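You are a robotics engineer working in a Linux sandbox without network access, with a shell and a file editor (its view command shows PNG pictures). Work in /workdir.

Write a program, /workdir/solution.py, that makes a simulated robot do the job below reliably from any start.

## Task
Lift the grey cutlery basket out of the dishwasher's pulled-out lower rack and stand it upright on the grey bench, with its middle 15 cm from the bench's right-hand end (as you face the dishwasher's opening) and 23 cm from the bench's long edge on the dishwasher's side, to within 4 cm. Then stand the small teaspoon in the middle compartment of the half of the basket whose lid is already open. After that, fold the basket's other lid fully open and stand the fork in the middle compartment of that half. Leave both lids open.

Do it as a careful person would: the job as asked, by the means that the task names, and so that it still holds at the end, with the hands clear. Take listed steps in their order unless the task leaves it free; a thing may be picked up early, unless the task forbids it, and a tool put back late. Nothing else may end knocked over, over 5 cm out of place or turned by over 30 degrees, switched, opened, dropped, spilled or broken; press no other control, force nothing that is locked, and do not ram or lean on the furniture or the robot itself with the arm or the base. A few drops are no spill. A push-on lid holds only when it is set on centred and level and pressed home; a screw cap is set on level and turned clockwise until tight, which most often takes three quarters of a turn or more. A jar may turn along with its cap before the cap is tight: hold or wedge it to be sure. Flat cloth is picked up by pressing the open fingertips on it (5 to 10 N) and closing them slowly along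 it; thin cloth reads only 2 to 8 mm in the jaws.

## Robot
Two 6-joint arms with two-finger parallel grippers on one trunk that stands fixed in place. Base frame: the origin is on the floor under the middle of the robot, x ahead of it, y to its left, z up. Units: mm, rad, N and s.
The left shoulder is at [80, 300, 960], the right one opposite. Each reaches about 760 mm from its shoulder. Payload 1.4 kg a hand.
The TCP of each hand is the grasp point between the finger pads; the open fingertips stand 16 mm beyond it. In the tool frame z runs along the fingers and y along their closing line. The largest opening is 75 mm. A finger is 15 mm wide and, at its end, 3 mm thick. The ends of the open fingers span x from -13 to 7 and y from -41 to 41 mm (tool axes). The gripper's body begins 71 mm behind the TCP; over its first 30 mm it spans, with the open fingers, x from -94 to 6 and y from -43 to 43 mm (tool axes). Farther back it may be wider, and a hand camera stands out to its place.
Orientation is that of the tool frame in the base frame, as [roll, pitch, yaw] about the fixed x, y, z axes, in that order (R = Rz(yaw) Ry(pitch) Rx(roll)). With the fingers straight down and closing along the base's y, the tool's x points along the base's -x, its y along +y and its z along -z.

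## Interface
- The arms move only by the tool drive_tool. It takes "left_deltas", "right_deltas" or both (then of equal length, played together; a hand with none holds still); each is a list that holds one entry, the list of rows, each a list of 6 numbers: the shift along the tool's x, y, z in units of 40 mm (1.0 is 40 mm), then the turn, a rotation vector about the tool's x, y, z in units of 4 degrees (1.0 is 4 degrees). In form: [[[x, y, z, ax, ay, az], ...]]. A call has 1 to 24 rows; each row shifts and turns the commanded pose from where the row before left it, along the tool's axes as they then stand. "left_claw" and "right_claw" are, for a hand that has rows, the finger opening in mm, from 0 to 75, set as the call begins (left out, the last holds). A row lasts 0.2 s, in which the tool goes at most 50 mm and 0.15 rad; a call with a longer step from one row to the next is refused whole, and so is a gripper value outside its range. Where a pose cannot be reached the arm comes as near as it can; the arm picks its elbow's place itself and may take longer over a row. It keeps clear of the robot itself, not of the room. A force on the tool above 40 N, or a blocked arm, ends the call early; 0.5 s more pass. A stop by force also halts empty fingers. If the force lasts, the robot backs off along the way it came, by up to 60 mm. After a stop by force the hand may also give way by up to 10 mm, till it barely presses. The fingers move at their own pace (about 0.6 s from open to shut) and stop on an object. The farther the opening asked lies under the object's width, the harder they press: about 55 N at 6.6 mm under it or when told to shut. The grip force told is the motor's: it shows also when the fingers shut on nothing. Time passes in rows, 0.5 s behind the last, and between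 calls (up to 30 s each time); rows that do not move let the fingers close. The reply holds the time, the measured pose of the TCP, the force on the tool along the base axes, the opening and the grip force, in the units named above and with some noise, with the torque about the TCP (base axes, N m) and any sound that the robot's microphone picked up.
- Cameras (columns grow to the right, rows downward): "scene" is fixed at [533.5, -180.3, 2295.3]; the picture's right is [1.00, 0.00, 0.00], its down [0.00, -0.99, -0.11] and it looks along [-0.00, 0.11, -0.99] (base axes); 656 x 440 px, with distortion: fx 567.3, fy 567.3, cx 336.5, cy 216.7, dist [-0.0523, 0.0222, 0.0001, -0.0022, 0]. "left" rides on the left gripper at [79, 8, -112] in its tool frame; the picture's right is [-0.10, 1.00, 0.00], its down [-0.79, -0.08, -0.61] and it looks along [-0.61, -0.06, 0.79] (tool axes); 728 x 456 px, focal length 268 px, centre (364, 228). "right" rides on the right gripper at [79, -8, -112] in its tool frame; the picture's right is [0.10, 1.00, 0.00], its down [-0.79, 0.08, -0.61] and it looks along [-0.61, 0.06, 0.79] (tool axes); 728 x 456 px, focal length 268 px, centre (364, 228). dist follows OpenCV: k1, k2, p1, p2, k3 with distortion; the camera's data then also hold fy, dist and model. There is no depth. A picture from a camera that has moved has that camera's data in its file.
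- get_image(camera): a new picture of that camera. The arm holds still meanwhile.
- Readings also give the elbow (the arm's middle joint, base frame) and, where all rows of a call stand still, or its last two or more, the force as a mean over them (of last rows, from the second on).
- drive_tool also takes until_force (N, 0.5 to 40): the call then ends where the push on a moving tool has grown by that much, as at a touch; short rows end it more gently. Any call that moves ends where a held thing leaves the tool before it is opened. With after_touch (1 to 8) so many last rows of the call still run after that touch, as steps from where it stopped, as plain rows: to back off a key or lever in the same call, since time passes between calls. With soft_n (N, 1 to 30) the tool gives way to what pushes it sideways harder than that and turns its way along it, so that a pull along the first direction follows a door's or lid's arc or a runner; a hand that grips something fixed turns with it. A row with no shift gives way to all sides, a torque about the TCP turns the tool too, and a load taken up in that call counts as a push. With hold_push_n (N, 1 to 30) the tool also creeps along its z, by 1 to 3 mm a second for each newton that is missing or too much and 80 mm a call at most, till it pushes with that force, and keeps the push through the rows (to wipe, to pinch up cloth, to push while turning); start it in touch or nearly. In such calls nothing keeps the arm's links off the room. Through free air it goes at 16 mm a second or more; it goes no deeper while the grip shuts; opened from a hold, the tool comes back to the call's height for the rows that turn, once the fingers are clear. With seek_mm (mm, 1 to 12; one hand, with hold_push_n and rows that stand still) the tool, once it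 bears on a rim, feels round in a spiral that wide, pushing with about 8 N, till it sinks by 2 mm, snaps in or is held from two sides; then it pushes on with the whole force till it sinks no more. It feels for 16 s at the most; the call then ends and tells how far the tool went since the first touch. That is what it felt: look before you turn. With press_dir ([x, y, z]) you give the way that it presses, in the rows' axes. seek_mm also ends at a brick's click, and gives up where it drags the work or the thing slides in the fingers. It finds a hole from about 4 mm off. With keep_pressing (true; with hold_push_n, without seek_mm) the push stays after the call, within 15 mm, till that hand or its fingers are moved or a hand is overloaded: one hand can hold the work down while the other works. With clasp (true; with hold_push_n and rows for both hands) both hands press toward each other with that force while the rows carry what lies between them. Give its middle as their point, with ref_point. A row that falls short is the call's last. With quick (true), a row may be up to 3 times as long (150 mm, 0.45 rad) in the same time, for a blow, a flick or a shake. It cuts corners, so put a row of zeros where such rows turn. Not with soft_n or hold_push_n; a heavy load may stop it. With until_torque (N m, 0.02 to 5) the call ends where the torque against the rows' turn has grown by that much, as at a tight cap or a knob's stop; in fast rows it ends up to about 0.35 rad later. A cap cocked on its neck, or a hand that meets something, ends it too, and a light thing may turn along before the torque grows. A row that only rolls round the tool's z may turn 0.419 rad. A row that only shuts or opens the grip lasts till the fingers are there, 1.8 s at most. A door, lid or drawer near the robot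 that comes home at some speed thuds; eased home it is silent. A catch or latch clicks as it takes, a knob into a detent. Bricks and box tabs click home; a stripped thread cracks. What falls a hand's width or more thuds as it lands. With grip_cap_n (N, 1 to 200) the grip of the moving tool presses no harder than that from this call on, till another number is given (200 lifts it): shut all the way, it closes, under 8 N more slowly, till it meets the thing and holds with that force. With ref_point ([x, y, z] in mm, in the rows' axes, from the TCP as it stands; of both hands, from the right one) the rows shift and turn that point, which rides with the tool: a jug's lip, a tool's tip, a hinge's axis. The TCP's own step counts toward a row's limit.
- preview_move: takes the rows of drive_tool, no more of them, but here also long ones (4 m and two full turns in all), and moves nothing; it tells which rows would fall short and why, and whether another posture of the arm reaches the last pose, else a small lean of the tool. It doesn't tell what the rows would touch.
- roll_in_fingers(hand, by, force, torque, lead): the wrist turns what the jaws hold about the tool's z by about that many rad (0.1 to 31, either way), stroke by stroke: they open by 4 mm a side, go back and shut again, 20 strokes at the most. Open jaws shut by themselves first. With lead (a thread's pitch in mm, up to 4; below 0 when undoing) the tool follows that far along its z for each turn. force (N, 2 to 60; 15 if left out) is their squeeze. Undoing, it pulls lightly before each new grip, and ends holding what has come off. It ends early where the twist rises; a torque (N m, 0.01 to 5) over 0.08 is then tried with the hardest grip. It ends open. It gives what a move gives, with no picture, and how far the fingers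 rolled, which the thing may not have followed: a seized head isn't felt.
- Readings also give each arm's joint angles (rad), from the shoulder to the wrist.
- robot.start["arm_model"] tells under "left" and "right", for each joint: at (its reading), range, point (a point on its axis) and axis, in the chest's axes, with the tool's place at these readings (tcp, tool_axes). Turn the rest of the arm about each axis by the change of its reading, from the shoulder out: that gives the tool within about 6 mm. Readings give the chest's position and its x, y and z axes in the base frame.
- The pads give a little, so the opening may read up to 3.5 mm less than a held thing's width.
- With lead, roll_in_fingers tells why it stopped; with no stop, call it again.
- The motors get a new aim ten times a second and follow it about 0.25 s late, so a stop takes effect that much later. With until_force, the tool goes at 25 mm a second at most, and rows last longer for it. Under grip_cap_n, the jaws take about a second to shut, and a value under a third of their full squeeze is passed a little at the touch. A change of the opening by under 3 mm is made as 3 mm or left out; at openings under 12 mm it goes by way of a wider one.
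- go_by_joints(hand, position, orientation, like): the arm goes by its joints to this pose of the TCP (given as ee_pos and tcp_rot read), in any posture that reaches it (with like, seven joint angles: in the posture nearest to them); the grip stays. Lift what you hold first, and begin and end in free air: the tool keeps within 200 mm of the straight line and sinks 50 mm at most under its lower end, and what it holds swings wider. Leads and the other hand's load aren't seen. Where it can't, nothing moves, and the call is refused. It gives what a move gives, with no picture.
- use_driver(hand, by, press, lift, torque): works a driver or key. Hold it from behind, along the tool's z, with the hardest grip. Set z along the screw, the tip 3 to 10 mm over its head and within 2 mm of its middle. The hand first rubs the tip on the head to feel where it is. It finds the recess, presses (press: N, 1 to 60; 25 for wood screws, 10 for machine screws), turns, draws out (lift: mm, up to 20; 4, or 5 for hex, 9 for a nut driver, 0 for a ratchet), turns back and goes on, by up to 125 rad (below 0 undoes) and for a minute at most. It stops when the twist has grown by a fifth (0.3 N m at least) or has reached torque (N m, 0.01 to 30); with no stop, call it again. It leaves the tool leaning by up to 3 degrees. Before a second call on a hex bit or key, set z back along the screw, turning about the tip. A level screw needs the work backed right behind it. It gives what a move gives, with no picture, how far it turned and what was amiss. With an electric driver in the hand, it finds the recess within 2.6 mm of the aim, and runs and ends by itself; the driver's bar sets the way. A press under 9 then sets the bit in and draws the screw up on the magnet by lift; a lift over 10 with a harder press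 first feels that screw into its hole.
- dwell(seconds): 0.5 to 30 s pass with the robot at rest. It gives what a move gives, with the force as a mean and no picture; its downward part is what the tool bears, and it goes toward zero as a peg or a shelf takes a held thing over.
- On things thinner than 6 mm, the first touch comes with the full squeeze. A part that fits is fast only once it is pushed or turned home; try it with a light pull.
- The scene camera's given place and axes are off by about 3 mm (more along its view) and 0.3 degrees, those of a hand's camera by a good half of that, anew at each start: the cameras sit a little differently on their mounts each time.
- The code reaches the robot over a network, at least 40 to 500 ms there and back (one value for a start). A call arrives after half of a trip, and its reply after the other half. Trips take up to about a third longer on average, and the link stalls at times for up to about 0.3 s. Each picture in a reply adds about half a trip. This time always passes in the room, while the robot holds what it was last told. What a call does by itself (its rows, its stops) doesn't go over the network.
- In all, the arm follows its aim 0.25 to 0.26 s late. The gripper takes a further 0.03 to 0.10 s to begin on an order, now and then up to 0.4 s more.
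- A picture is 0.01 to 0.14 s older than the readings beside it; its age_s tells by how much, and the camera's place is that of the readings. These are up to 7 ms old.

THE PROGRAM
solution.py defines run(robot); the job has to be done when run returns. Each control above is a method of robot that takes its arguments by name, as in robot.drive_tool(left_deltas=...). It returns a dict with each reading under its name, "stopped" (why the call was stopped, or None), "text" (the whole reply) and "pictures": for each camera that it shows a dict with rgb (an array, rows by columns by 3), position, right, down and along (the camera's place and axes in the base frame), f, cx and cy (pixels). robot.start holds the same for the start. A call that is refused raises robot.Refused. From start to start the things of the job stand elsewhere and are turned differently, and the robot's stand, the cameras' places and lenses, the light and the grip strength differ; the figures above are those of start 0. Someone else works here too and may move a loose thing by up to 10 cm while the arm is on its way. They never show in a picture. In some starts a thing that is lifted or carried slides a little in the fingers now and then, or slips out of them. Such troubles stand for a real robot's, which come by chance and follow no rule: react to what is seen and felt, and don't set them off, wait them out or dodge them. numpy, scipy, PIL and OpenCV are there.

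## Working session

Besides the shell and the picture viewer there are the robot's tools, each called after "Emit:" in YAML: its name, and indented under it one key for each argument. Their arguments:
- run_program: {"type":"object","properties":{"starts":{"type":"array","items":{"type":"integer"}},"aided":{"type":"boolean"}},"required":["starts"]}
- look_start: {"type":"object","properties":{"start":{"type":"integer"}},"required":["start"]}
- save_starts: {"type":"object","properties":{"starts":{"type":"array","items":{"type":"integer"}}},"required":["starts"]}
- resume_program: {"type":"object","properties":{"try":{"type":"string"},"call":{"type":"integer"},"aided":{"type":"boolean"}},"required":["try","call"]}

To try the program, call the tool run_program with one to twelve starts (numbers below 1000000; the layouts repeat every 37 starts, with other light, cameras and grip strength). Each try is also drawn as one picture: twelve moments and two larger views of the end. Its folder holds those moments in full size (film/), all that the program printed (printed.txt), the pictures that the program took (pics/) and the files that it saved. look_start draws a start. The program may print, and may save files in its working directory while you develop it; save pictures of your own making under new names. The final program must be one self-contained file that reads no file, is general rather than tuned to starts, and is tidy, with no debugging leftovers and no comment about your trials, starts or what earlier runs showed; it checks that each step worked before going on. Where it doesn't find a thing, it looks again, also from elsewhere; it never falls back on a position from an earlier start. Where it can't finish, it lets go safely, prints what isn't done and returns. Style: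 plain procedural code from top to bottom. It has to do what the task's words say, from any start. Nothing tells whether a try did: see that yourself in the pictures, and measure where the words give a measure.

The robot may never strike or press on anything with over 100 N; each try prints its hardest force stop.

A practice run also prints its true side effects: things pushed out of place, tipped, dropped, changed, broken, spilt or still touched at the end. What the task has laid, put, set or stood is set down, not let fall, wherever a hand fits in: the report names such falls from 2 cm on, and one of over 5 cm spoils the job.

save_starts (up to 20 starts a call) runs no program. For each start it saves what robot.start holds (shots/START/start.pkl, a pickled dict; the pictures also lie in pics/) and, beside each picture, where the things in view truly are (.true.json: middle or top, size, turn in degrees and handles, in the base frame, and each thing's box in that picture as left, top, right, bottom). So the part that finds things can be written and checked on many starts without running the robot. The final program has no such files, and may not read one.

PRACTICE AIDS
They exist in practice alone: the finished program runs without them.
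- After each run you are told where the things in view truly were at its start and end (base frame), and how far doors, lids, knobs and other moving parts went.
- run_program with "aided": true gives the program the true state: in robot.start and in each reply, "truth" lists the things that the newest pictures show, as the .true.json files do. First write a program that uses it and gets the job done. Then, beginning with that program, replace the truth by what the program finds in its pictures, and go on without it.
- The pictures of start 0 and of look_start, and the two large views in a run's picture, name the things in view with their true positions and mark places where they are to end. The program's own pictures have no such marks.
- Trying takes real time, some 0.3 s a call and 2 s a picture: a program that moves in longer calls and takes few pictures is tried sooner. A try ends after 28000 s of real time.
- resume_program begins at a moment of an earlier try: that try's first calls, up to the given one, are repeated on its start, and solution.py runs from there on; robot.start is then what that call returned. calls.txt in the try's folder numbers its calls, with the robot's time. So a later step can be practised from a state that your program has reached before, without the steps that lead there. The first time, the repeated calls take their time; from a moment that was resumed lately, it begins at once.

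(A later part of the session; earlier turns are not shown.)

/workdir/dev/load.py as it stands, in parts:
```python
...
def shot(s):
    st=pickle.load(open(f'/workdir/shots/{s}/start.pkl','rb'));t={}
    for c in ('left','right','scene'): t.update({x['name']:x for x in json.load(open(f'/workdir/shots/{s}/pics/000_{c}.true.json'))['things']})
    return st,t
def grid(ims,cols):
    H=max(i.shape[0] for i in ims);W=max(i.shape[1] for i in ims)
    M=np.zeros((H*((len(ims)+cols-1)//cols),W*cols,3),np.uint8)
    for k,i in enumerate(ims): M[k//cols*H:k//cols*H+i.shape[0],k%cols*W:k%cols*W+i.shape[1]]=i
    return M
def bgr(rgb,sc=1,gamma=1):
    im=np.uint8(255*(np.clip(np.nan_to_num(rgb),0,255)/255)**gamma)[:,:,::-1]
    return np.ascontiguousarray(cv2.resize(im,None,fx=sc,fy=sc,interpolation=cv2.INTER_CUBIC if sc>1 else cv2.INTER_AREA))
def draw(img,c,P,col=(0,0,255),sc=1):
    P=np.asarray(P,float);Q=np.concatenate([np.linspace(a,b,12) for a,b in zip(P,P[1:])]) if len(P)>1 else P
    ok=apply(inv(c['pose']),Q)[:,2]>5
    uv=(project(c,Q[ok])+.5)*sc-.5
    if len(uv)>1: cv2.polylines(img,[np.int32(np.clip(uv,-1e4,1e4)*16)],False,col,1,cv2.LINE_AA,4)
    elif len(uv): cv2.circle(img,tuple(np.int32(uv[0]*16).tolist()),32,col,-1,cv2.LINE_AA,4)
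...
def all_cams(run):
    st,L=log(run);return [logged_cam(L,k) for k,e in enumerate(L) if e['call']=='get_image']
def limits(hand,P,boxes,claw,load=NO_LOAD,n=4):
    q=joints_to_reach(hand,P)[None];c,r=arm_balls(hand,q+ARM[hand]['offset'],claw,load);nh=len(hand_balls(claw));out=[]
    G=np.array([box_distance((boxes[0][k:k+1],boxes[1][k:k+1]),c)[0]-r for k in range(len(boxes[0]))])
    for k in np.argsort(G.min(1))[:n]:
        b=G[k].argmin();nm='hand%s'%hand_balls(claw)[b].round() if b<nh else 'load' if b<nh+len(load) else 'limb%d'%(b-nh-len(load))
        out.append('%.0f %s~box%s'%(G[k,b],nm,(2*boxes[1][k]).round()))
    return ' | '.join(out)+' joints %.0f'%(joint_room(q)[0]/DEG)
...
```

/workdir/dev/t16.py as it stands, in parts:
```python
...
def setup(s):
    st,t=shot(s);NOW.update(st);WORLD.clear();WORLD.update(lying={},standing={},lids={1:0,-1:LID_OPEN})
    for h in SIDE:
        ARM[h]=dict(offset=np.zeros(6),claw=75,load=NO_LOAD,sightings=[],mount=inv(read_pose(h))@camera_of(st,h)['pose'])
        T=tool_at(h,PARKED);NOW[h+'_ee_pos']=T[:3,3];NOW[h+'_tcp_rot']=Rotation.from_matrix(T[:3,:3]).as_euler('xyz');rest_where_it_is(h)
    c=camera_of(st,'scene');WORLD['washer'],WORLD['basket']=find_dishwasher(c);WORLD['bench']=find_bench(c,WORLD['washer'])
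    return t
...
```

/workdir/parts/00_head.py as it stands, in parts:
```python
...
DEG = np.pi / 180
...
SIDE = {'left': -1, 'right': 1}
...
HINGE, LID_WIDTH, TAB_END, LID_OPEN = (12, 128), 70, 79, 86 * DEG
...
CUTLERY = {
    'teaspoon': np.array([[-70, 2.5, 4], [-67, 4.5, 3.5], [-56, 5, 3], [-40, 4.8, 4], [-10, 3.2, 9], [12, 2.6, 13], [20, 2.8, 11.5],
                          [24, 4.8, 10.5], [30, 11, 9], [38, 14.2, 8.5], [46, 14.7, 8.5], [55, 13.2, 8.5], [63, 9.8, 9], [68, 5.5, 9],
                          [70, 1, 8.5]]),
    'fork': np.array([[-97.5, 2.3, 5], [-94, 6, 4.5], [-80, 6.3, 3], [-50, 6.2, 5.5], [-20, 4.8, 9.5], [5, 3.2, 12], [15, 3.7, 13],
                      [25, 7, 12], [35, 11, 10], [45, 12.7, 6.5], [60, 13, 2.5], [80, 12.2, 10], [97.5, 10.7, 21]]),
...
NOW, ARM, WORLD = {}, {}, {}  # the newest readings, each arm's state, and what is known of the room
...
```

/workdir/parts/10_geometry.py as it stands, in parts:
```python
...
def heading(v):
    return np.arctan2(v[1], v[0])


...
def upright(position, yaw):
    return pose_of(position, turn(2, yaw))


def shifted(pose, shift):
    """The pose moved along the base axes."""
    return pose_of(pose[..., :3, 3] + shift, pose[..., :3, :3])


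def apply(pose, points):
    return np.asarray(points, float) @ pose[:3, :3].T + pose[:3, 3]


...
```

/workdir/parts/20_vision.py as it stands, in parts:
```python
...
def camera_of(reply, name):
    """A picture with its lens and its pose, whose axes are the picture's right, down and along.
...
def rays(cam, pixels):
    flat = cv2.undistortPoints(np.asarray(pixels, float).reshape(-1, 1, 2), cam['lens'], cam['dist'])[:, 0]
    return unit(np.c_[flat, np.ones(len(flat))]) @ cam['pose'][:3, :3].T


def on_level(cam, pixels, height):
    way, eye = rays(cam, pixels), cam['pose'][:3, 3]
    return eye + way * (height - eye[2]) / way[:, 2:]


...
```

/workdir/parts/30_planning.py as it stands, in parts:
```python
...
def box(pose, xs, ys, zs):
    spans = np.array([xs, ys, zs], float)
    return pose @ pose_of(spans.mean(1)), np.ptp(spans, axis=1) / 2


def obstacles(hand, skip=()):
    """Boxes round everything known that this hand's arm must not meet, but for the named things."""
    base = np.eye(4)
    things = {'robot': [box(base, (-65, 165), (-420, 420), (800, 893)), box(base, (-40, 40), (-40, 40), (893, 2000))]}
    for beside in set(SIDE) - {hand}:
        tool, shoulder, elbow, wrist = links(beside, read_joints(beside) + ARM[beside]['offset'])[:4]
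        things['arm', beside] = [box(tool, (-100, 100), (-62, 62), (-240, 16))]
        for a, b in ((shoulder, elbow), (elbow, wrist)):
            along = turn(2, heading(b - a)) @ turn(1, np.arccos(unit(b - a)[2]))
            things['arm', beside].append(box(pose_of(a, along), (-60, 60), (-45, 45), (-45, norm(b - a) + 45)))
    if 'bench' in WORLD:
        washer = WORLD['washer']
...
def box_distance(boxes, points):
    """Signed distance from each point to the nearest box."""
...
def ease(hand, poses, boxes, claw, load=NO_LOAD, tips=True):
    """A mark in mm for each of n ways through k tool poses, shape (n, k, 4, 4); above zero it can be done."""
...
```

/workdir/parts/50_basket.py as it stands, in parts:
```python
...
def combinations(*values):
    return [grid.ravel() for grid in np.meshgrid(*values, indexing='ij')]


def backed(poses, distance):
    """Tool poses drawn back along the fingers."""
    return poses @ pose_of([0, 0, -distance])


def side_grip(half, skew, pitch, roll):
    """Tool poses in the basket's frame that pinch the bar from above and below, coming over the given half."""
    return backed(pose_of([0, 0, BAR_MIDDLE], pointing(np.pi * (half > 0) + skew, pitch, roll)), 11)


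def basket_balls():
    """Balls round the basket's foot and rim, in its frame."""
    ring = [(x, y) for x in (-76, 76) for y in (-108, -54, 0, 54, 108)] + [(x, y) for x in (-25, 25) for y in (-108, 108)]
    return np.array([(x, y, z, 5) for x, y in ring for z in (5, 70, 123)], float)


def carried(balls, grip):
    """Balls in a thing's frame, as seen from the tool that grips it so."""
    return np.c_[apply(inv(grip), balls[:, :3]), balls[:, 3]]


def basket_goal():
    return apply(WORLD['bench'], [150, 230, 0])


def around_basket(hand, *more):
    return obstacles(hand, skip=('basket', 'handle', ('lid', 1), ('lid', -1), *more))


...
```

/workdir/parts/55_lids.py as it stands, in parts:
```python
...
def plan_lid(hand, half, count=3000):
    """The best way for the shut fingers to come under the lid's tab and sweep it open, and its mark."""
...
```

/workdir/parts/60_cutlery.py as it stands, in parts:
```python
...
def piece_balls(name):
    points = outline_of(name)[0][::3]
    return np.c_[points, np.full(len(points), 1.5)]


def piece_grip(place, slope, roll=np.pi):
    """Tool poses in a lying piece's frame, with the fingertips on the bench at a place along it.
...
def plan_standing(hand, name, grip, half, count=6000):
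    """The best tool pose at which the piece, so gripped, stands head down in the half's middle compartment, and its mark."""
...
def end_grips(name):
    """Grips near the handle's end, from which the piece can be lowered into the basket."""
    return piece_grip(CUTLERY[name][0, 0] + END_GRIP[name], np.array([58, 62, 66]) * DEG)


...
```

View /workdir/view/a.png

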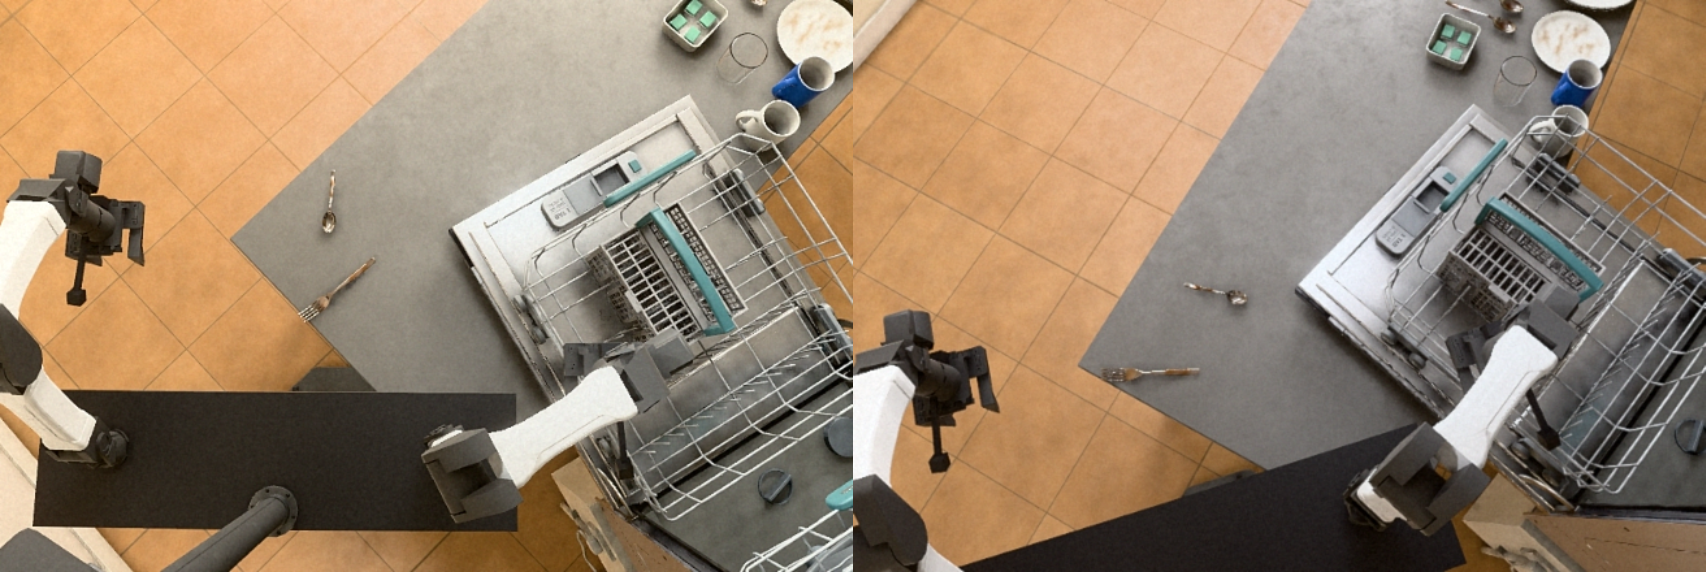

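```bash
cd /workdir; cat > dev/t29.py <<'E'
from t16 import *
s=int(sys.argv[1]);t=setup(s);goal=basket_goal();print(goal,WORLD['basket'][:3,3],heading(WORLD['basket'][:,0])/DEG)
B0=WORLD['basket']
yaws=np.arange(0,360,5)*DEG
yaw,dx,dy=combinations(yaws,np.arange(-32,33,4),np.arange(-32,33,4))
stands,balls=upright(goal+np.c_[dx,dy,0*dx],yaw),basket_balls()
gaps=box_distance(around_basket(None,'bench'),balls[:,:3]@stands[:,:3,:3].transpose(0,2,1)+stands[:,None,:3,3])
room=np.minimum(gaps.min(1)-5,1.2*(40-np.hypot(dx,dy))).reshape(len(yaws),-1)
S=stands.reshape(len(yaws),-1,4,4)[range(len(yaws)),room.argmax(1)];room=room.max(1)
for st,r,y in zip(S,room,yaws):
    if r<4: continue
    WORLD['basket']=st;WORLD['lids']={1:0,-1:LID_OPEN};WORLD['standing']={}
    skew,pitch,roll=combinations(np.arange(-70,71,5)*DEG,np.arange(0,13,3)*DEG,[np.pi/2,-np.pi/2]);G=side_grip(1,skew,pitch,roll);o=''
    for h in SIDE:
        P=st@G;m=ease(h,np.stack([backed(P,45),P,shifted(P,[0,0,170])],1),around_basket(h),50)
        m=np.minimum(m,ease(h,np.stack([backed(P,45),P],1),obstacles(h,('handle',('lid',-1))),40)+5)
        k=m.argmax();o+=' %s %.0f (sk %.0f p %.0f r %.0f)'%(h[0],m[k],skew[k]/DEG,pitch[k]/DEG,roll[k]/DEG)
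    o+=' spoon '+' '.join('%.0f'%plan_standing(h,'teaspoon',end_grips('teaspoon')[1],-1)[1] for h in SIDE)
    o+=' lid '+' '.join('%.0f'%plan_lid(h,1)[1] for h in SIDE);WORLD['lids'][1]=LID_OPEN
    o+=' fork '+' '.join('%.0f'%plan_standing(h,'fork',end_grips('fork')[1],1)[1] for h in SIDE)
    print('%.0f'%(y/DEG),st[:2,3],'room %.0f'%r,o)
E
export OMP_NUM_THREADS=1; (python3 dev/t29.py 22 > /tmp/o1 &  python3 dev/t29.py 0 > /tmp/o2; wait); cat /tmp/o1 /tmp/o2
```

```text
[ 242.4 -305.4  710. ] [ 367.6 -696.   837.3] 119.92499576340971
0 [ 258.4 -281.4] room 10  l -4 (sk 50 p 6 r 90) r -177 (sk -70 p 12 r -90) spoon -7 -7 lid -205 -80 fork 9 0
5 [ 262.4 -281.4] room 7  l -1 (sk 50 p 9 r 90) r -181 (sk -70 p 12 r -90) spoon -5 -1 lid -205 -87 fork 10 0
10 [ 270.4 -285.4] room 4  l -4 (sk 45 p 9 r 90) r -178 (sk 70 p 12 r 90) spoon -7 -2 lid -205 -86 fork 13 0
175 [ 262.4 -281.4] room 7  l -1 (sk 0 p 0 r -90) r -1 (sk -20 p 3 r -90) spoon 5 -2 lid -6 -0 fork -4 -5
180 [ 258.4 -281.4] room 10  l -2 (sk -5 p 0 r -90) r -2 (sk -20 p 3 r -90) spoon 5 -2 lid -3 -0 fork -4 -10
185 [ 262.4 -281.4] room 7  l -1 (sk -10 p 0 r -90) r -1 (sk -30 p 3 r -90) spoon 6 -1 lid -5 -1 fork -4 -6
190 [ 270.4 -285.4] room 4  l -0 (sk -30 p 12 r -90) r -1 (sk 25 p 3 r 90) spoon 6 -1 lid -6 -1 fork -7 -6
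355 [ 262.4 -281.4] room 7  l -1 (sk 60 p 9 r 90) r -173 (sk -70 p 12 r -90) spoon -4 -5 lid -205 -77 fork 8 0
[334.6 -47.  710. ] [ 699.  -233.5  837. ] 165.28459157182803
0 [322.6 -47. ] room 34  l 28 (sk 65 p 12 r -90) r -34 (sk -70 p 12 r 90) spoon 7 6 lid -205 -205 fork 13 10
5 [322.6 -39. ] room 29  l 30 (sk 60 p 12 r -90) r -88 (sk -70 p 12 r 90) spoon 6 7 lid -205 -205 fork 13 10
10 [318.6 -39. ] room 27  l 31 (sk 55 p 12 r -90) r -115 (sk -70 p 12 r -90) spoon 2 7 lid -67 -205 fork 13 10
15 [314.6 -47. ] room 24  l 31 (sk 55 p 12 r -90) r -147 (sk -70 p 12 r -90) spoon 0 8 lid -48 -205 fork 13 9
20 [314.6 -39. ] room 21  l 32 (sk 55 p 12 r -90) r -165 (sk -70 p 12 r -90) spoon 1 10 lid -4 -205 fork 13 9
25 [310.6 -47. ] room 19  l 32 (sk 55 p 12 r -90) r -183 (sk -70 p 12 r -90) spoon 0 10 lid 22 -205 fork 13 4
30 [310.6 -43. ] room 18  l 33 (sk 45 p 12 r -90) r -199 (sk -70 p 12 r -90) spoon -1 11 lid 31 -205 fork 13 3
35 [310.6 -43. ] room 16  l 36 (sk 40 p 12 r -90) r -205 (sk -70 p 0 r 90) spoon -2 11 lid 38 -205 fork 13 2
40 [314.6 -31. ] room 15  l 36 (sk 40 p 12 r -90) r -205 (sk -70 p 0 r 90) spoon -2 11 lid 29 -205 fork 13 -0
45 [314.6 -35. ] room 14  l 42 (sk 35 p 12 r -90) r -205 (sk -70 p 0 r 90) spoon -2 11 lid 23 -205 fork 13 0
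50 [318.6 -27. ] room 15  l 42 (sk 35 p 12 r -90) r -205 (sk -70 p 0 r 90) spoon -3 11 lid 33 -205 fork 13 0
55 [318.6 -27. ] room 17  l 49 (sk 30 p 12 r -90) r -205 (sk -70 p 0 r 90) spoon -2 11 lid 28 -205 fork 13 0
60 [318.6 -39. ] room 17  l 55 (sk 25 p 12 r -90) r -205 (sk -70 p 0 r 90) spoon -1 11 lid 30 -205 fork 13 3
65 [322.6 -31. ] room 20  l 57 (sk 25 p 12 r -90) r -194 (sk 70 p 12 r 90) spoon -1 11 lid 29 -205 fork 13 3
70 [322.6 -35. ] room 24  l 57 (sk 20 p 12 r -90) r -171 (sk 70 p 12 r 90) spoon -2 11 lid 31 -205 fork 13 4
75 [322.6 -39. ] room 29  l 57 (sk 20 p 12 r -90) r -145 (sk 70 p 12 r 90) spoon 1 11 lid 31 -205 fork 13 8
80 [318.6 -39. ] room 27  l 57 (sk 15 p 12 r -90) r -118 (sk 70 p 12 r 90) spoon -1 11 lid 29 -205 fork 12 8
85 [314.6 -47. ] room 24  l 57 (sk 5 p 12 r -90) r -85 (sk 70 p 12 r 90) spoon -1 11 lid 33 -205 fork 12 7
90 [314.6 -39. ] room 22  l 57 (sk 0 p 12 r -90) r -28 (sk 70 p 12 r -90) spoon -1 11 lid 29 -205 fork 12 6
95 [310.6 -47. ] room 19  l 52 (sk 0 p 12 r -90) r 5 (sk 70 p 12 r -90) spoon -2 11 lid 30 -70 fork 12 6
100 [310.6 -43. ] room 18  l 52 (sk -5 p 12 r -90) r 16 (sk 70 p 12 r -90) spoon -2 11 lid 30 -51 fork 12 3
105 [310.6 -43. ] room 17  l 46 (sk -5 p 12 r -90) r 16 (sk 65 p 12 r -90) spoon -2 11 lid 30 -25 fork 12 0
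110 [314.6 -31. ] room 15  l 44 (sk -5 p 12 r -90) r 19 (sk 60 p 12 r -90) spoon -4 11 lid 31 -25 fork 12 2
115 [314.6 -35. ] room 15  l 44 (sk -10 p 12 r -90) r 19 (sk 55 p 12 r -90) spoon -1 11 lid 32 -3 fork 12 2
120 [318.6 -27. ] room 15  l 42 (sk -10 p 12 r -90) r 21 (sk 50 p 12 r -90) spoon -5 11 lid 37 -3 fork 12 4
125 [318.6 -27. ] room 17  l 39 (sk -10 p 12 r -90) r 21 (sk 45 p 12 r -90) spoon -0 11 lid 32 -3 fork 12 3
130 [318.6 -39. ] room 17  l 40 (sk -35 p 12 r 90) r 21 (sk 40 p 12 r -90) spoon -2 10 lid 16 -5 fork 12 3
135 [322.6 -27. ] room 20  l 35 (sk -15 p 12 r -90) r 24 (sk 35 p 12 r -90) spoon -6 8 lid -2 -2 fork 12 4
140 [322.6 -35. ] room 24  l 35 (sk -40 p 12 r 90) r 24 (sk 30 p 12 r -90) spoon -3 9 lid -2 -1 fork 12 4
145 [322.6 -39. ] room 28  l 34 (sk 10 p 12 r -90) r 24 (sk 25 p 12 r -90) spoon -4 9 lid -1 -2 fork 12 7
150 [322.6 -51. ] room 33  l 35 (sk 0 p 12 r -90) r 24 (sk 20 p 12 r -90) spoon -2 7 lid -2 -2 fork 12 8
155 [326.6 -47. ] room 38  l 36 (sk 0 p 12 r -90) r 27 (sk 15 p 12 r -90) spoon -2 7 lid -2 -2 fork 12 8
160 [330.6 -47. ] room 43  l 37 (sk -5 p 12 r -90) r 30 (sk 10 p 12 r -90) spoon -1 4 lid -2 -0 fork 12 9
165 [334.6 -47. ] room 48  l 40 (sk -5 p 12 r -90) r 32 (sk 10 p 12 r -90) spoon -0 2 lid -2 -1 fork 12 10
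170 [330.6 -47. ] room 43  l 37 (sk -10 p 12 r -90) r 30 (sk 0 p 12 r -90) spoon 2 2 lid -3 -2 fork 12 13
175 [326.6 -47. ] room 38  l 33 (sk -15 p 12 r -90) r 27 (sk -5 p 12 r -90) spoon 5 1 lid -1 -1 fork 11 13
180 [322.6 -47. ] room 34  l 27 (sk -20 p 12 r -90) r 24 (sk -10 p 12 r -90) spoon 5 0 lid -0 -0 fork 11 13
185 [322.6 -39. ] room 29  l 23 (sk -20 p 9 r -90) r 24 (sk -15 p 12 r -90) spoon 7 0 lid -1 -1 fork 11 13
190 [318.6 -39. ] room 27  l 17 (sk -25 p 12 r -90) r 21 (sk -20 p 12 r -90) spoon 7 0 lid -0 -0 fork 11 13
195 [314.6 -47. ] room 24  l 11 (sk -25 p 6 r -90) r 17 (sk -25 p 12 r -90) spoon 8 0 lid -4 -2 fork 10 13
200 [314.6 -39. ] room 21  l 11 (sk -10 p 12 r 90) r 17 (sk -25 p 12 r -90) spoon 10 0 lid -1 -2 fork 10 13
205 [310.6 -47. ] room 19  l 7 (sk -20 p 12 r 90) r 12 (sk -20 p 12 r -90) spoon 11 -2 lid -1 -0 fork 9 13
210 [310.6 -43. ] room 18  l 7 (sk -25 p 12 r 90) r 12 (sk -20 p 12 r -90) spoon 11 -3 lid -0 -1 fork 6 13
215 [310.6 -43. ] room 16  l 7 (sk -30 p 12 r 90) r 12 (sk -25 p 12 r -90) spoon 11 -2 lid -1 -1 fork 7 13
220 [314.6 -31. ] room 15  l 12 (sk -30 p 12 r 90) r 17 (sk 25 p 12 r 90) spoon 11 -5 lid -4 -4 fork 5 13
225 [314.6 -35. ] room 14  l 12 (sk -35 p 12 r 90) r 25 (sk 20 p 12 r 90) spoon 11 -3 lid -0 -2 fork 3 12
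230 [318.6 -27. ] room 15  l 16 (sk -40 p 12 r 90) r 29 (sk 15 p 12 r 90) spoon 11 -3 lid -2 28 fork 3 12
235 [318.6 -27. ] room 17  l 16 (sk -45 p 12 r 90) r 35 (sk 15 p 12 r 90) spoon 11 -3 lid -2 34 fork 3 12
240 [318.6 -39. ] room 17  l 14 (sk -50 p 12 r 90) r 42 (sk 10 p 12 r 90) spoon 11 -2 lid -43 30 fork 3 12
245 [322.6 -31. ] room 20  l 17 (sk -55 p 12 r 90) r 44 (sk 5 p 12 r 90) spoon 11 -2 lid -63 30 fork 3 12
250 [322.6 -35. ] room 24  l 17 (sk -60 p 12 r 90) r 48 (sk 5 p 12 r 90) spoon 11 -0 lid -205 31 fork 3 12
255 [322.6 -39. ] room 29  l 16 (sk -65 p 12 r 90) r 52 (sk 5 p 12 r 90) spoon 11 2 lid -205 33 fork 3 12
260 [318.6 -39. ] room 27  l 14 (sk -70 p 12 r 90) r 51 (sk 0 p 12 r 90) spoon 11 2 lid -205 32 fork 4 12
265 [314.6 -47. ] room 24  l -53 (sk -70 p 12 r 90) r 49 (sk -5 p 12 r 90) spoon 11 -1 lid -205 33 fork 3 12
270 [314.6 -39. ] room 22  l -104 (sk -70 p 12 r -90) r 49 (sk -10 p 12 r 90) spoon 11 2 lid -205 29 fork 4 12
275 [310.6 -47. ] room 19  l -148 (sk -70 p 12 r -90) r 46 (sk -15 p 12 r 90) spoon 11 3 lid -205 31 fork 3 12
280 [310.6 -43. ] room 18  l -184 (sk -70 p 12 r -90) r 48 (sk -15 p 12 r 90) spoon 11 1 lid -205 34 fork 5 12
285 [310.6 -43. ] room 17  l -205 (sk -70 p 0 r 90) r 48 (sk -20 p 12 r 90) spoon 11 -0 lid -205 26 fork 3 12
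290 [314.6 -31. ] room 15  l -205 (sk -70 p 0 r 90) r 54 (sk -25 p 12 r 90) spoon 11 -1 lid -205 28 fork -0 12
295 [314.6 -35. ] room 15  l -205 (sk -70 p 0 r 90) r 49 (sk -30 p 12 r 90) spoon 11 -0 lid -205 -0 fork -0 12
300 [318.6 -27. ] room 15  l -205 (sk -70 p 0 r 90) r 42 (sk -35 p 12 r 90) spoon 11 -2 lid -205 -3 fork 0 12
305 [318.6 -27. ] room 17  l -205 (sk -70 p 0 r 90) r 36 (sk -40 p 12 r 90) spoon 11 -1 lid -205 -0 fork 0 12
310 [318.6 -39. ] room 17  l -205 (sk -70 p 0 r 90) r 33 (sk -45 p 12 r 90) spoon 11 -0 lid -205 -1 fork 0 12
315 [322.6 -27. ] room 20  l -205 (sk -70 p 0 r 90) r 32 (sk -55 p 12 r 90) spoon 11 -1 lid -205 -1 fork 0 12
320 [322.6 -35. ] room 24  l -205 (sk -70 p 0 r 90) r 32 (sk -55 p 12 r 90) spoon 11 -1 lid -205 -2 fork 0 12
325 [322.6 -39. ] room 28  l -205 (sk -70 p 0 r 90) r 30 (sk -60 p 12 r 90) spoon 10 -0 lid -205 -1 fork 0 11
330 [322.6 -51. ] room 33  l -205 (sk -70 p 0 r 90) r 28 (sk -65 p 12 r 90) spoon 10 1 lid -205 -2 fork 3 11
335 [326.6 -47. ] room 38  l -181 (sk 70 p 12 r 90) r 23 (sk -70 p 12 r 90) spoon 10 4 lid -205 -2 fork 3 11
340 [330.6 -47. ] room 43  l -139 (sk 70 p 12 r 90) r 10 (sk -70 p 3 r 90) spoon 9 4 lid -205 -29 fork 6 11
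345 [334.6 -47. ] room 48  l -104 (sk 70 p 9 r 90) r -1 (sk -70 p 3 r 90) spoon 9 6 lid -205 -48 fork 8 11
350 [330.6 -47. ] room 43  l -34 (sk 70 p 12 r -90) r -22 (sk -65 p 6 r 90) spoon 9 6 lid -205 -66 fork 8 11
355 [326.6 -47. ] room 38  l 23 (sk 70 p 12 r -90) r -19 (sk -70 p 6 r 90) spoon 7 6 lid -205 -110 fork 10 11
```

```bash
cd /workdir; cat > dev/t30.py <<'E'
from load import *
C=all_cams(13);ims=[]
for k in (21,23,25,26):
    c=C[k];im=bgr(c['rgb'],1.2,.45)
    for z,col in ((893,(0,0,255)),(850,(0,255,0)),(800,(255,128,0))):
        draw(im,c,[(-65,-420,z),(165,-420,z),(165,-200,z),(165,0,z),(165,200,z),(165,420,z),(-65,420,z)],col,1.2)
    ims.append(im)
cv2.imwrite('view/a.png',grid(ims,2))
E
python3 dev/t30.py
```

```text
(no output)
```

View /workdir/view/a.png

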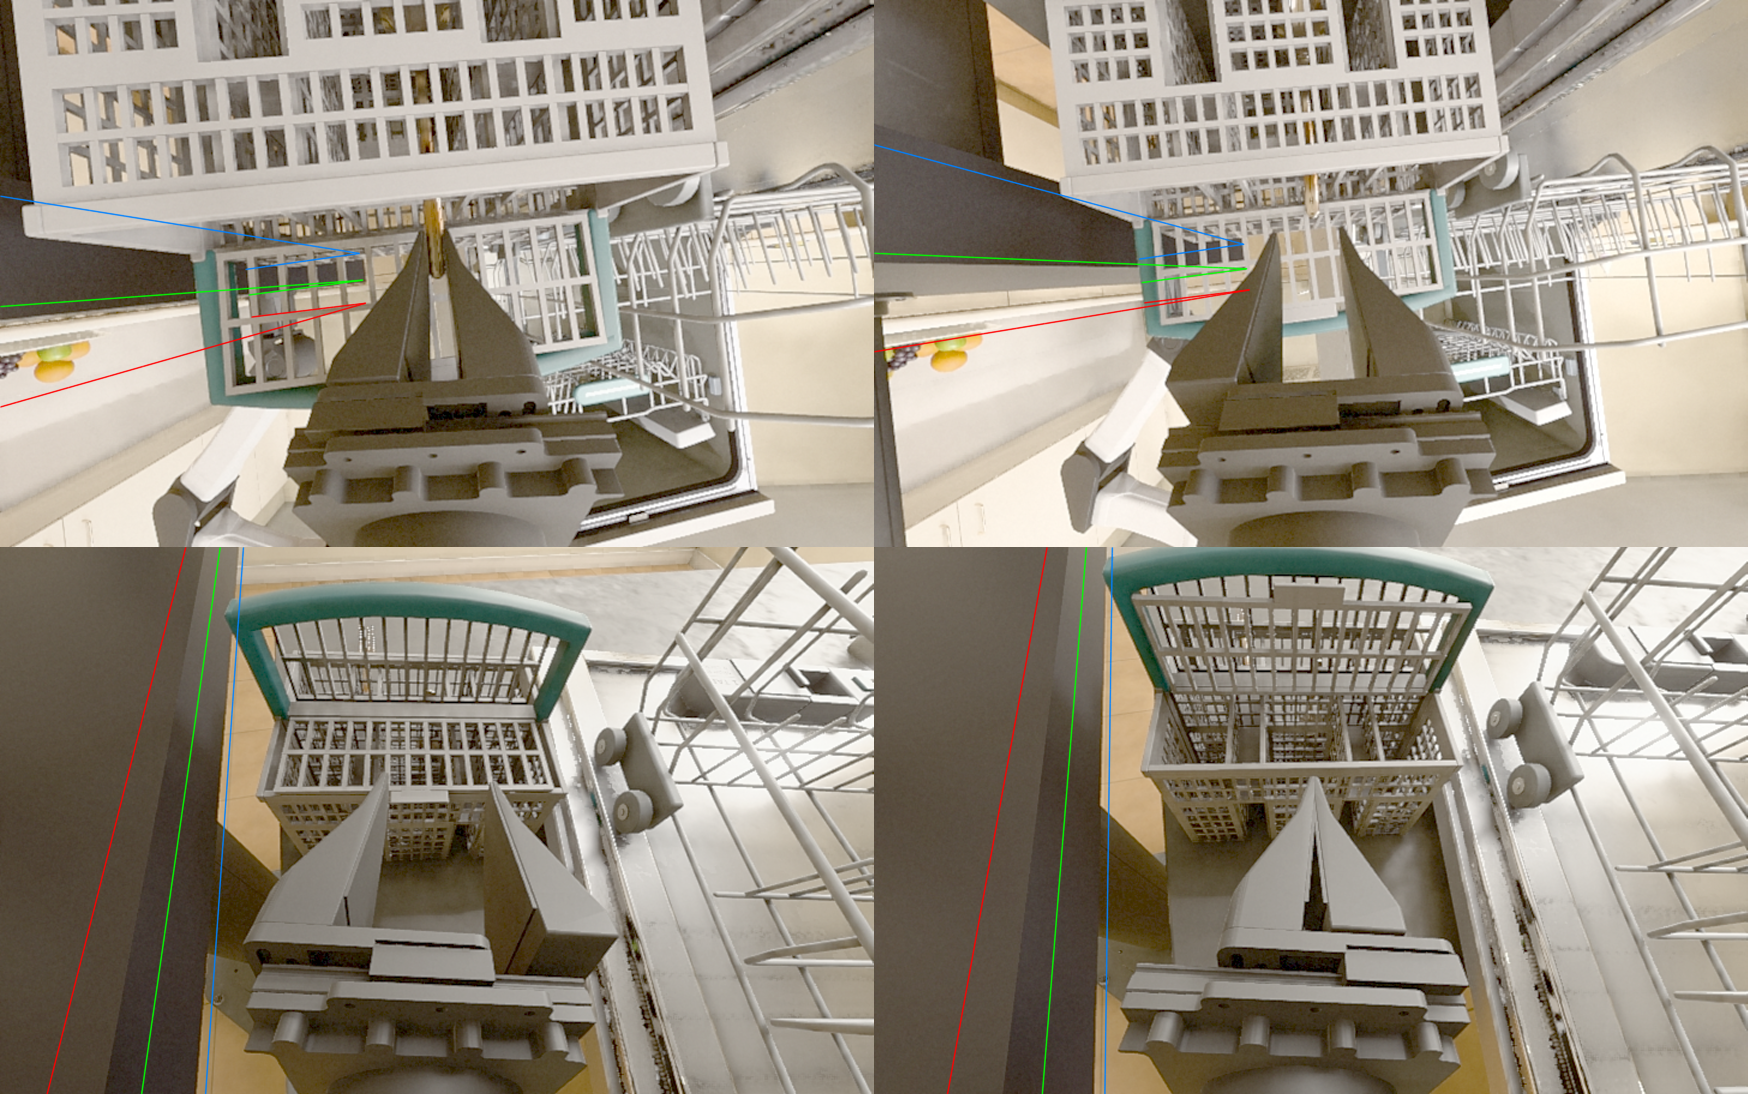

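```bash
cd /workdir; cat > dev/t31.py <<'E'
from load import *
C=all_cams(13)
def show_ray(k,px):
    c=C[k];w=rays(c,np.array(px)/1.2);e=c['pose'][:3,3]
    print(k,'eye',e,[ (x,(e+w*((x-e[0])/w[:,:1]))[:,1:].round().tolist()) for x in (155,160,165)])
print('top');show_ray(25,[(207,0),(105,546)]);show_ray(26,[(1075-874,0),(1003-874,546)]);show_ray(21,[(0,313),(195,295)]);show_ray(23,[(0,262),(256,267)])
print('bottom');show_ray(25,[(243,0),(203,546)]);show_ray(26,[(1104-874,0),(1096-874,546)]);show_ray(21,[(100,238),(195,247)]);show_ray(23,[(1000-874,170),(1060-874,193)])
st,t=shot(22);c=camera_of(st,'scene')
for z in (855,860,893): print(z,on_level(c,np.array([(45,391),(516,394),(516,530),(34,526)])/1.3,z).round())
print(st['arm_model']['left'])
E
python3 dev/t31.py
```

```text
top
25 eye [ 279.4 -244.4 1031.3] [(155, [[242.0, 854.0], [-244.0, 855.0]]), (160, [[223.0, 862.0], [-244.0, 862.0]]), (165, [[203.0, 869.0], [-244.0, 869.0]])]
26 eye [ 269.5 -243.3 1021.8] [(155, [[178.0, 850.0], [-252.0, 856.0]]), (160, [[159.0, 857.0], [-251.0, 864.0]]), (165, [[141.0, 865.0], [-251.0, 871.0]])]
21 eye [373.  156.  861.4] [(155, [[32.0, 853.0], [-72.0, 852.0]]), (160, [[35.0, 853.0], [-66.0, 852.0]]), (165, [[38.0, 853.0], [-61.0, 852.0]])]
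23 eye [371.4 210.6 884.9] [(155, [[87.0, 853.0], [-87.0, 852.0]]), (160, [[90.0, 853.0], [-80.0, 853.0]]), (165, [[93.0, 854.0], [-74.0, 853.0]])]
bottom
25 eye [ 279.4 -244.4 1031.3] [(155, [[446.0, 779.0], [-258.0, 782.0]]), (160, [[418.0, 790.0], [-257.0, 792.0]]), (165, [[391.0, 800.0], [-257.0, 802.0]])]
26 eye [ 269.5 -243.3 1021.8] [(155, [[299.0, 798.0], [-269.0, 788.0]]), (160, [[275.0, 808.0], [-267.0, 798.0]]), (165, [[252.0, 818.0], [-266.0, 808.0]])]
21 eye [373.  156.  861.4] [(155, [[-11.0, 813.0], [-77.0, 814.0]]), (160, [[-8.0, 814.0], [-72.0, 815.0]]), (165, [[-4.0, 815.0], [-66.0, 816.0]])]
23 eye [371.4 210.6 884.9] [(155, [[27.0, 790.0], [-16.0, 795.0]]), (160, [[31.0, 792.0], [-11.0, 797.0]]), (165, [[35.0, 795.0], [-6.0, 799.0]])]
855 [[ 163.  434.  855.]
 [ 166. -434.  855.]
 [ -73. -433.  855.]
 [ -76.  431.  855.]]
860 [[ 164.  431.  860.]
 [ 166. -434.  860.]
 [ -72. -432.  860.]
 [ -75.  428.  860.]]
893 [[ 164.  410.  893.]
 [ 167. -430.  893.]
 [ -64. -428.  893.]
 [ -68.  408.  893.]]
{'at': [0.00401, 0.46583, 0.0, 1.62717, 1.04231, 1.5701, -0.00279], 'range': [[-2.58309, 3.01942], [-1.53589, 2.05949], [0.0, 0.0], [0.03491, 3.05433], [-1.53589, 1.53589], [0.03491, 3.10669], [-2.05949, 2.05949]], 'point': [[60.0, 300.0, -40.9], [80.0, 299.9, 0.0], [80.0, 299.9, 0.0], [198.6, 299.4, 235.9], [440.8, 298.4, 165.7], [480.8, 298.3, 91.9], [441.5, 298.4, 56.4]], 'axis': [[0.0, 0.0, -1.0], [0.0041, 1.0, 0.0], [0.0, 0.0, 0.0], [0.0041, 1.0, 0.0], [0.0041, 1.0, 0.0], [1.0, -0.0041, 0.0063], [-0.0063, 0.0007, 1.0]], 'slides': [False, False, False, False, False, False, False], 'tcp': [398.4, 298.6, -74.9], 'tool_axes': [[-1.0, 0.0069, -0.0063], [0.0069, 1.0, -0.0007], [0.0063, -0.0007, -1.0]]}
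```

```bash
cd /workdir; python3 - <<'E'
s=open('parts/30_planning.py').read()
s=s.replace("""    things = {'robot': [box(base, (-65, 165), (-420, 420), (800, 893)), box(base, (-40, 40), (-40, 40), (893, 2000))]}""",
"""    things = {'robot': [box(base, (-80, 162), (-432, 432), (793, 856)), box(base, (-40, 40), (-40, 40), (856, 2000))]
              + [box(base, (12, 108), (y - 48, y + 48), (856, 925)) for y in (-300, 300)]}""")
open('parts/30_planning.py','w').write(s)
E
cat > dev/t32.py <<'E'
from t16 import *
s=22;t=setup(s);goal=basket_goal()
for st in (upright([262,-283,710],0),upright([262,-283,710],np.pi)):
    WORLD['basket']=st;WORLD['lids']={1:0,-1:LID_OPEN};WORLD['standing']={};print('yaw',heading(st[:,0]))
    skew,pitch,roll=combinations(np.arange(-70,71,5)*DEG,np.arange(0,13,3)*DEG,[np.pi/2,-np.pi/2]);G=side_grip(1,skew,pitch,roll)
    for h in SIDE:
        P=st@G;m=ease(h,np.stack([backed(P,45),P,shifted(P,[0,0,170])],1),around_basket(h),50)
        m=np.minimum(m,ease(h,np.stack([backed(P,45),P],1),obstacles(h,('handle',('lid',-1))),40)+5)
        k=m.argmax();print(' %s %.0f (sk %.0f p %.0f r %.0f)'%(h[0],m[k],skew[k]/DEG,pitch[k]/DEG,roll[k]/DEG),limits(h,P[k],around_basket(h),50))
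        w,m=plan_lid(h,1);print('  lid',m,limits(h,w[1],around_basket(h),0))
    for n,half in (('teaspoon',-1),('fork',1)):
      if n=='fork': WORLD['lids'][1]=LID_OPEN
      for h in SIDE:
        for sl in (45,54,62):
          for eg in (18,) if n=='teaspoon' else (22,42):
            g=piece_grip(CUTLERY[n][0,0]+eg,np.array(sl*DEG));P,m=plan_standing(h,n,g,half,20000);X=inv(st)@P@inv(g)
            print(' ',n,h,sl,eg,round(m,1),'foot',apply(X,CUTLERY[n][-1]*[1,0,1]),'toolz',P[:3,2]*57,limits(h,P,obstacles(h,('bench',)),20,carried(piece_balls(n),g),2))
E
python3 dev/t32.py
```

```text
yaw 0.0
 l -1 (sk 55 p 9 r 90) 72 hand[-91. -48. -55.   2.]~box[242. 864.  63.] | 88 hand[-46.  39. -25.   2.]~box[120.  90. 354.] | 90 hand[-72.  45. -45.   2.]~box[200. 124. 256.] | 93 limb4~box[96. 96. 69.] joints 7
  lid -205.23598775598296 nan hand[ 5.  2. 14.  2.]~box[242. 864.  63.] | nan hand[ 5.  2. 14.  2.]~box[  80.   80. 1144.] | nan hand[ 5.  2. 14.  2.]~box[96. 96. 69.] | nan hand[ 5.  2. 14.  2.]~box[96. 96. 69.] joints -57
 r -178 (sk -70 p 12 r -90) -70 limb1~box[520. 508. 130.] | 19 limb0~box[550. 610.  45.] | 51 hand[-91.  48. -55.   2.]~box[242. 864.  63.] | 64 limb0~box[600. 638.  80.] joints -15
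  lid -82.53766525411295 -15 limb0~box[550. 610.  45.] | 7 hand[-84.  34. -73.  12.]~box[520. 508. 130.] | 30 limb0~box[600. 638.  80.] | 89 limb4~box[96. 96. 69.] joints -11
  teaspoon left 45 18 1.0 foot [-37.6  -6.7  12.9] toolz [  6.9 -52.3 -21.6] 1 hand[-32.  34. -73.  12.]~box[ 70. 198.   6.] | 1 load~box[162.  85.  90.] joints 47
  teaspoon left 54 18 -2.6 foot [-30.5   6.2  10.6] toolz [ 13.  -52.4 -18.3] -3 load~box[162.  85.  90.] | -0 hand[ -6. -34. -73.  12.]~box[242. 864.  63.] joints 39
  teaspoon left 62 18 -1.6 foot [-55.7   3.6  11.4] toolz [  6.6 -54.6 -14.8] -1 hand[  5. -18.  -5.   2.]~box[  5. 226. 128.] | -0 hand[ -6. -34. -73.  12.]~box[242. 864.  63.] joints 34
  teaspoon right 45 18 7.6 foot [-43.6   1.4  15.3] toolz [ 30.2 -21.1 -43.5] 8 hand[  5. -15.   5.   2.]~box[  5. 226. 128.] | 10 hand[  87.    0. -114.   22.]~box[242. 864.  63.] joints 8
  teaspoon right 54 18 5.0 foot [-52.5   6.5  16.7] toolz [ 30.5 -21.7 -43. ] 5 hand[  87.    0. -114.   22.]~box[242. 864.  63.] | 5 load~box[162.  85.  90.] joints 6
  teaspoon right 62 18 -1.7 foot [-28.9  -5.5   8.3] toolz [ 35.6  33.9 -28.8] -51 hand[  87.    0. -114.   22.]~box[242. 864.  63.] | 2 hand[  5.  21. -15.   2.]~box[  5. 226. 128.] joints 1
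  fork left 45 22 8.3 foot [38.9  4.9  7.6] toolz [  2.1 -47.4 -31.5] 10 load~box[  5. 226. 128.] | 11 load~box[162.  85.  90.] joints 53
  fork left 45 42 6.7 foot [48.   4.9  9.2] toolz [ -9.5 -49.2 -27.1] 7 load~box[162.  85.  90.] | 9 load~box[  5. 226. 128.] joints 48
  fork left 54 22 9.6 foot [43.1 -4.3 12.9] toolz [-10.3 -50.8 -23.7] 10 load~box[162.  85.  90.] | 16 load~box[  5. 226. 128.] joints 47
  fork left 54 42 8.4 foot [51.5 -9.9  7.9] toolz [-26.7 -48.4 -13.7] 8 load~box[162.  85.  90.] | 9 load~box[162.  85.  90.] joints 23
  fork left 62 22 11.1 foot [49.   0.   7.4] toolz [-10.7 -52.3 -20.1] 11 load~box[162.  85.  90.] | 11 load~box[  5. 226. 128.] joints 45
  fork left 62 42 10.8 foot [49.2  7.  10.6] toolz [-15.3 -52.2 -17. ] 11 load~box[  5. 226. 128.] | 14 load~box[162.  85.  90.] joints 38
  fork right 45 22 11.9 foot [37.6  2.4 15.4] toolz [ 35.8  13.2 -42.3] 12 hand[  5.  30. -45.   2.]~box[20. 90. 14.] | 12 hand[  5.  24. -25.   2.]~box[ 9. 40.  6.] joints 27
  fork right 45 42 9.1 foot [33.1 -1.7 15.2] toolz [ 33.2   2.3 -46.3] 9 hand[  5.  12. -45.   2.]~box[ 9. 40.  6.] | 11 load~box[  5. 226. 128.] joints 27
  fork right 54 22 10.7 foot [33.1 -1.7 15.2] toolz [ 40.    2.4 -40.5] 11 load~box[  5. 226. 128.] | 12 load~box[162.  85.  90.] joints 22
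  fork right 54 42 3.0 foot [24.4 -6.5  8.1] toolz [ 35.8  -0.5 -44.3] 3 hand[ -6. -34. -73.  12.]~box[20. 55. 20.] | 3 hand[ -6. -34. -73.  12.]~box[20. 90. 14.] joints 23
  fork right 62 22 5.8 foot [31.1  1.7 14.4] toolz [ 37.9 -23.2 -35.6] 6 hand[  4. -33. -55.   2.]~box[20. 90. 14.] | 6 load~box[  5. 226. 128.] joints 25
  fork right 62 42 -0.3 foot [29.7  5.1 12.3] toolz [ 41.6  -7.7 -38.2] -0 load~box[  5. 226. 128.] | 0 hand[ -6.  34. -73.  12.]~box[ 70. 198.   6.] joints 19
yaw 3.141592653589793
 l -1 (sk -5 p 0 r -90) -20 limb3~box[  80.   80. 1144.] | -7 limb0~box[120.  90. 354.] | -3 hand[ -44.    0. -165.   31.]~box[96. 96. 69.] | 0 limb0~box[200. 124. 256.] joints 6
  lid -3.39737934018786 -70 limb3~box[  80.   80. 1144.] | -60 limb8~box[242. 864.  63.] | -16 limb0~box[96. 96. 69.] | 23 hand[-84. -34. -73.  12.]~box[1700.  730.  100.] joints 3
 r -1 (sk 30 p 6 r 90) -10 hand[  87.    0. -114.   22.]~box[96. 96. 69.] | 38 hand[ -6. -34. -73.  12.]~box[242. 864.  63.] | 40 limb0~box[520. 508. 130.] | 89 hand[-91. -48. -55.   2.]~box[550. 610.  45.] joints 1
  lid -1.1988926272372844 -40 hand[ -6.  34. -73.  12.]~box[242. 864.  63.] | 2 hand[  40.    0. -112.   12.]~box[96. 96. 69.] | 5 hand[-84. -34. -73.  12.]~box[1700.  730.  100.] | 142 limb3~box[  80.   80. 1144.] joints 21
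  teaspoon left 45 18 4.0 foot [-38.5   5.2  12.1] toolz [-18.  -47.3 -26.2] 4 hand[-57. -27. -35.   2.]~box[ 70. 198.   6.] | 5 hand[ 5. 18. -5.  2.]~box[  5. 226. 128.] joints 41
  teaspoon left 54 18 5.2 foot [-45.8  -1.4  11.6] toolz [-18.1 -48.1 -24.8] 5 hand[-32. -34. -73.  12.]~box[ 70. 198.   6.] | 7 hand[ 5. 18. -5.  2.]~box[  5. 226. 128.] joints 40
  teaspoon left 62 18 9.0 foot [-44.6  -7.   16.4] toolz [-19.5 -49.  -21.6] 9 load~box[162.  85.  90.] | 10 hand[ 5. 18. -5.  2.]~box[  5. 226. 128.] joints 37
  teaspoon right 45 18 0.5 foot [-29.4  -7.9  14. ] toolz [ 25.3   4.3 -50.9] 1 hand[  20.    0. -112.   12.]~box[20. 90. 14.] | 1 hand[ -8. -12.  14.   2.]~box[  5. 226. 128.] joints 31
  teaspoon right 54 18 -1.2 foot [-51.7  -2.9   7.4] toolz [ 12.6  43.  -35.3] -19 hand[   0.    0. -112.   12.]~box[20. 55. 20.] | -18 hand[ -44.    0. -105.   31.]~box[20. 90. 14.] joints 1
  teaspoon right 62 18 -0.7 foot [-40.7   4.9   9.8] toolz [ 40.  -37.  -16.8] -17 hand[  87.    0. -114.   22.]~box[  5. 226. 128.] | -17 hand[  87.    0. -114.   22.]~box[162.  85.  90.] joints 1
  fork left 45 22 0.9 foot [52.6  3.2 11.4] toolz [  0.6 -52.9 -21.3] 5 load~box[162.  85.  90.] | 7 hand[  5.  27. -35.   2.]~box[ 70. 198.   6.] joints 56
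  fork left 45 42 0.5 foot [52.6  3.2 11.4] toolz [  0.6 -52.9 -21.3] 3 hand[-20.  33. -55.   2.]~box[ 70. 198.   6.] | 3 hand[ -6.  34. -73.  12.]~box[20. 13. 79.] joints 53
  fork left 54 22 0.9 foot [52.6  3.2 11.4] toolz [  0.5 -55.5 -12.8] 5 load~box[162.  85.  90.] | 8 hand[  5.  27. -35.   2.]~box[ 70. 198.   6.] joints 37
  fork left 54 42 0.9 foot [52.6  3.2 11.4] toolz [  0.5 -55.5 -12.8] 2 hand[-32.  34. -73.  12.]~box[20. 13. 79.] | 4 hand[-30.  30. -45.   2.]~box[ 70. 198.   6.] joints 34
  fork left 62 22 0.9 foot [52.6  3.2 11.4] toolz [  0.5 -56.8  -4.9] 5 load~box[162.  85.  90.] | 8 hand[  5.  27. -35.   2.]~box[ 70. 198.   6.] joints 20
  fork left 62 42 0.9 foot [52.6  3.2 11.4] toolz [  0.5 -56.8  -4.9] 4 hand[-30.  30. -45.   2.]~box[ 70. 198.   6.] | 5 load~box[162.  85.  90.] joints 18
  fork right 45 22 -1.5 foot [38.  -1.2 10.3] toolz [ 40.4 -17.6 -36.1] 10 load~box[162.  85.  90.] | 11 hand[  87.    0. -114.   22.]~box[96. 96. 69.] joints 16
  fork right 45 42 8.1 foot [58.5 -7.6 16. ] toolz [ 37.4 -15.4 -40.2] 8 load~box[162.  85.  90.] | 10 hand[  87.    0. -114.   22.]~box[96. 96. 69.] joints 16
  fork right 54 22 6.0 foot [52.3 -9.7  8.9] toolz [ 39.1 -19.7 -36.5] 6 hand[  60.    0. -112.   12.]~box[96. 96. 69.] | 8 hand[-8. 12. 14.  2.]~box[ 70. 198.   6.] joints 13
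  fork right 54 42 6.1 foot [58.8 -0.6 13.8] toolz [ 39.8 -20.2 -35.5] 6 hand[-35.  21. -15.   2.]~box[ 9. 40.  6.] | 7 hand[-25.  18.  -5.   2.]~box[ 70. 198.   6.] joints 13
  fork right 62 22 1.3 foot [53.5  8.2 11.9] toolz [ 32.   34.1 -32.7] 7 hand[-15. -15.   5.   2.]~box[ 9. 40.  6.] | 7 hand[ -8. -12.  14.   2.]~box[ 70. 198.   6.] joints 14
  fork right 62 42 1.8 foot [58.9  8.6 14.7] toolz [ 24.7  35.6 -37. ] 2 load~box[162.  85.  90.] | 5 load~box[  5. 226. 128.] joints 9
```

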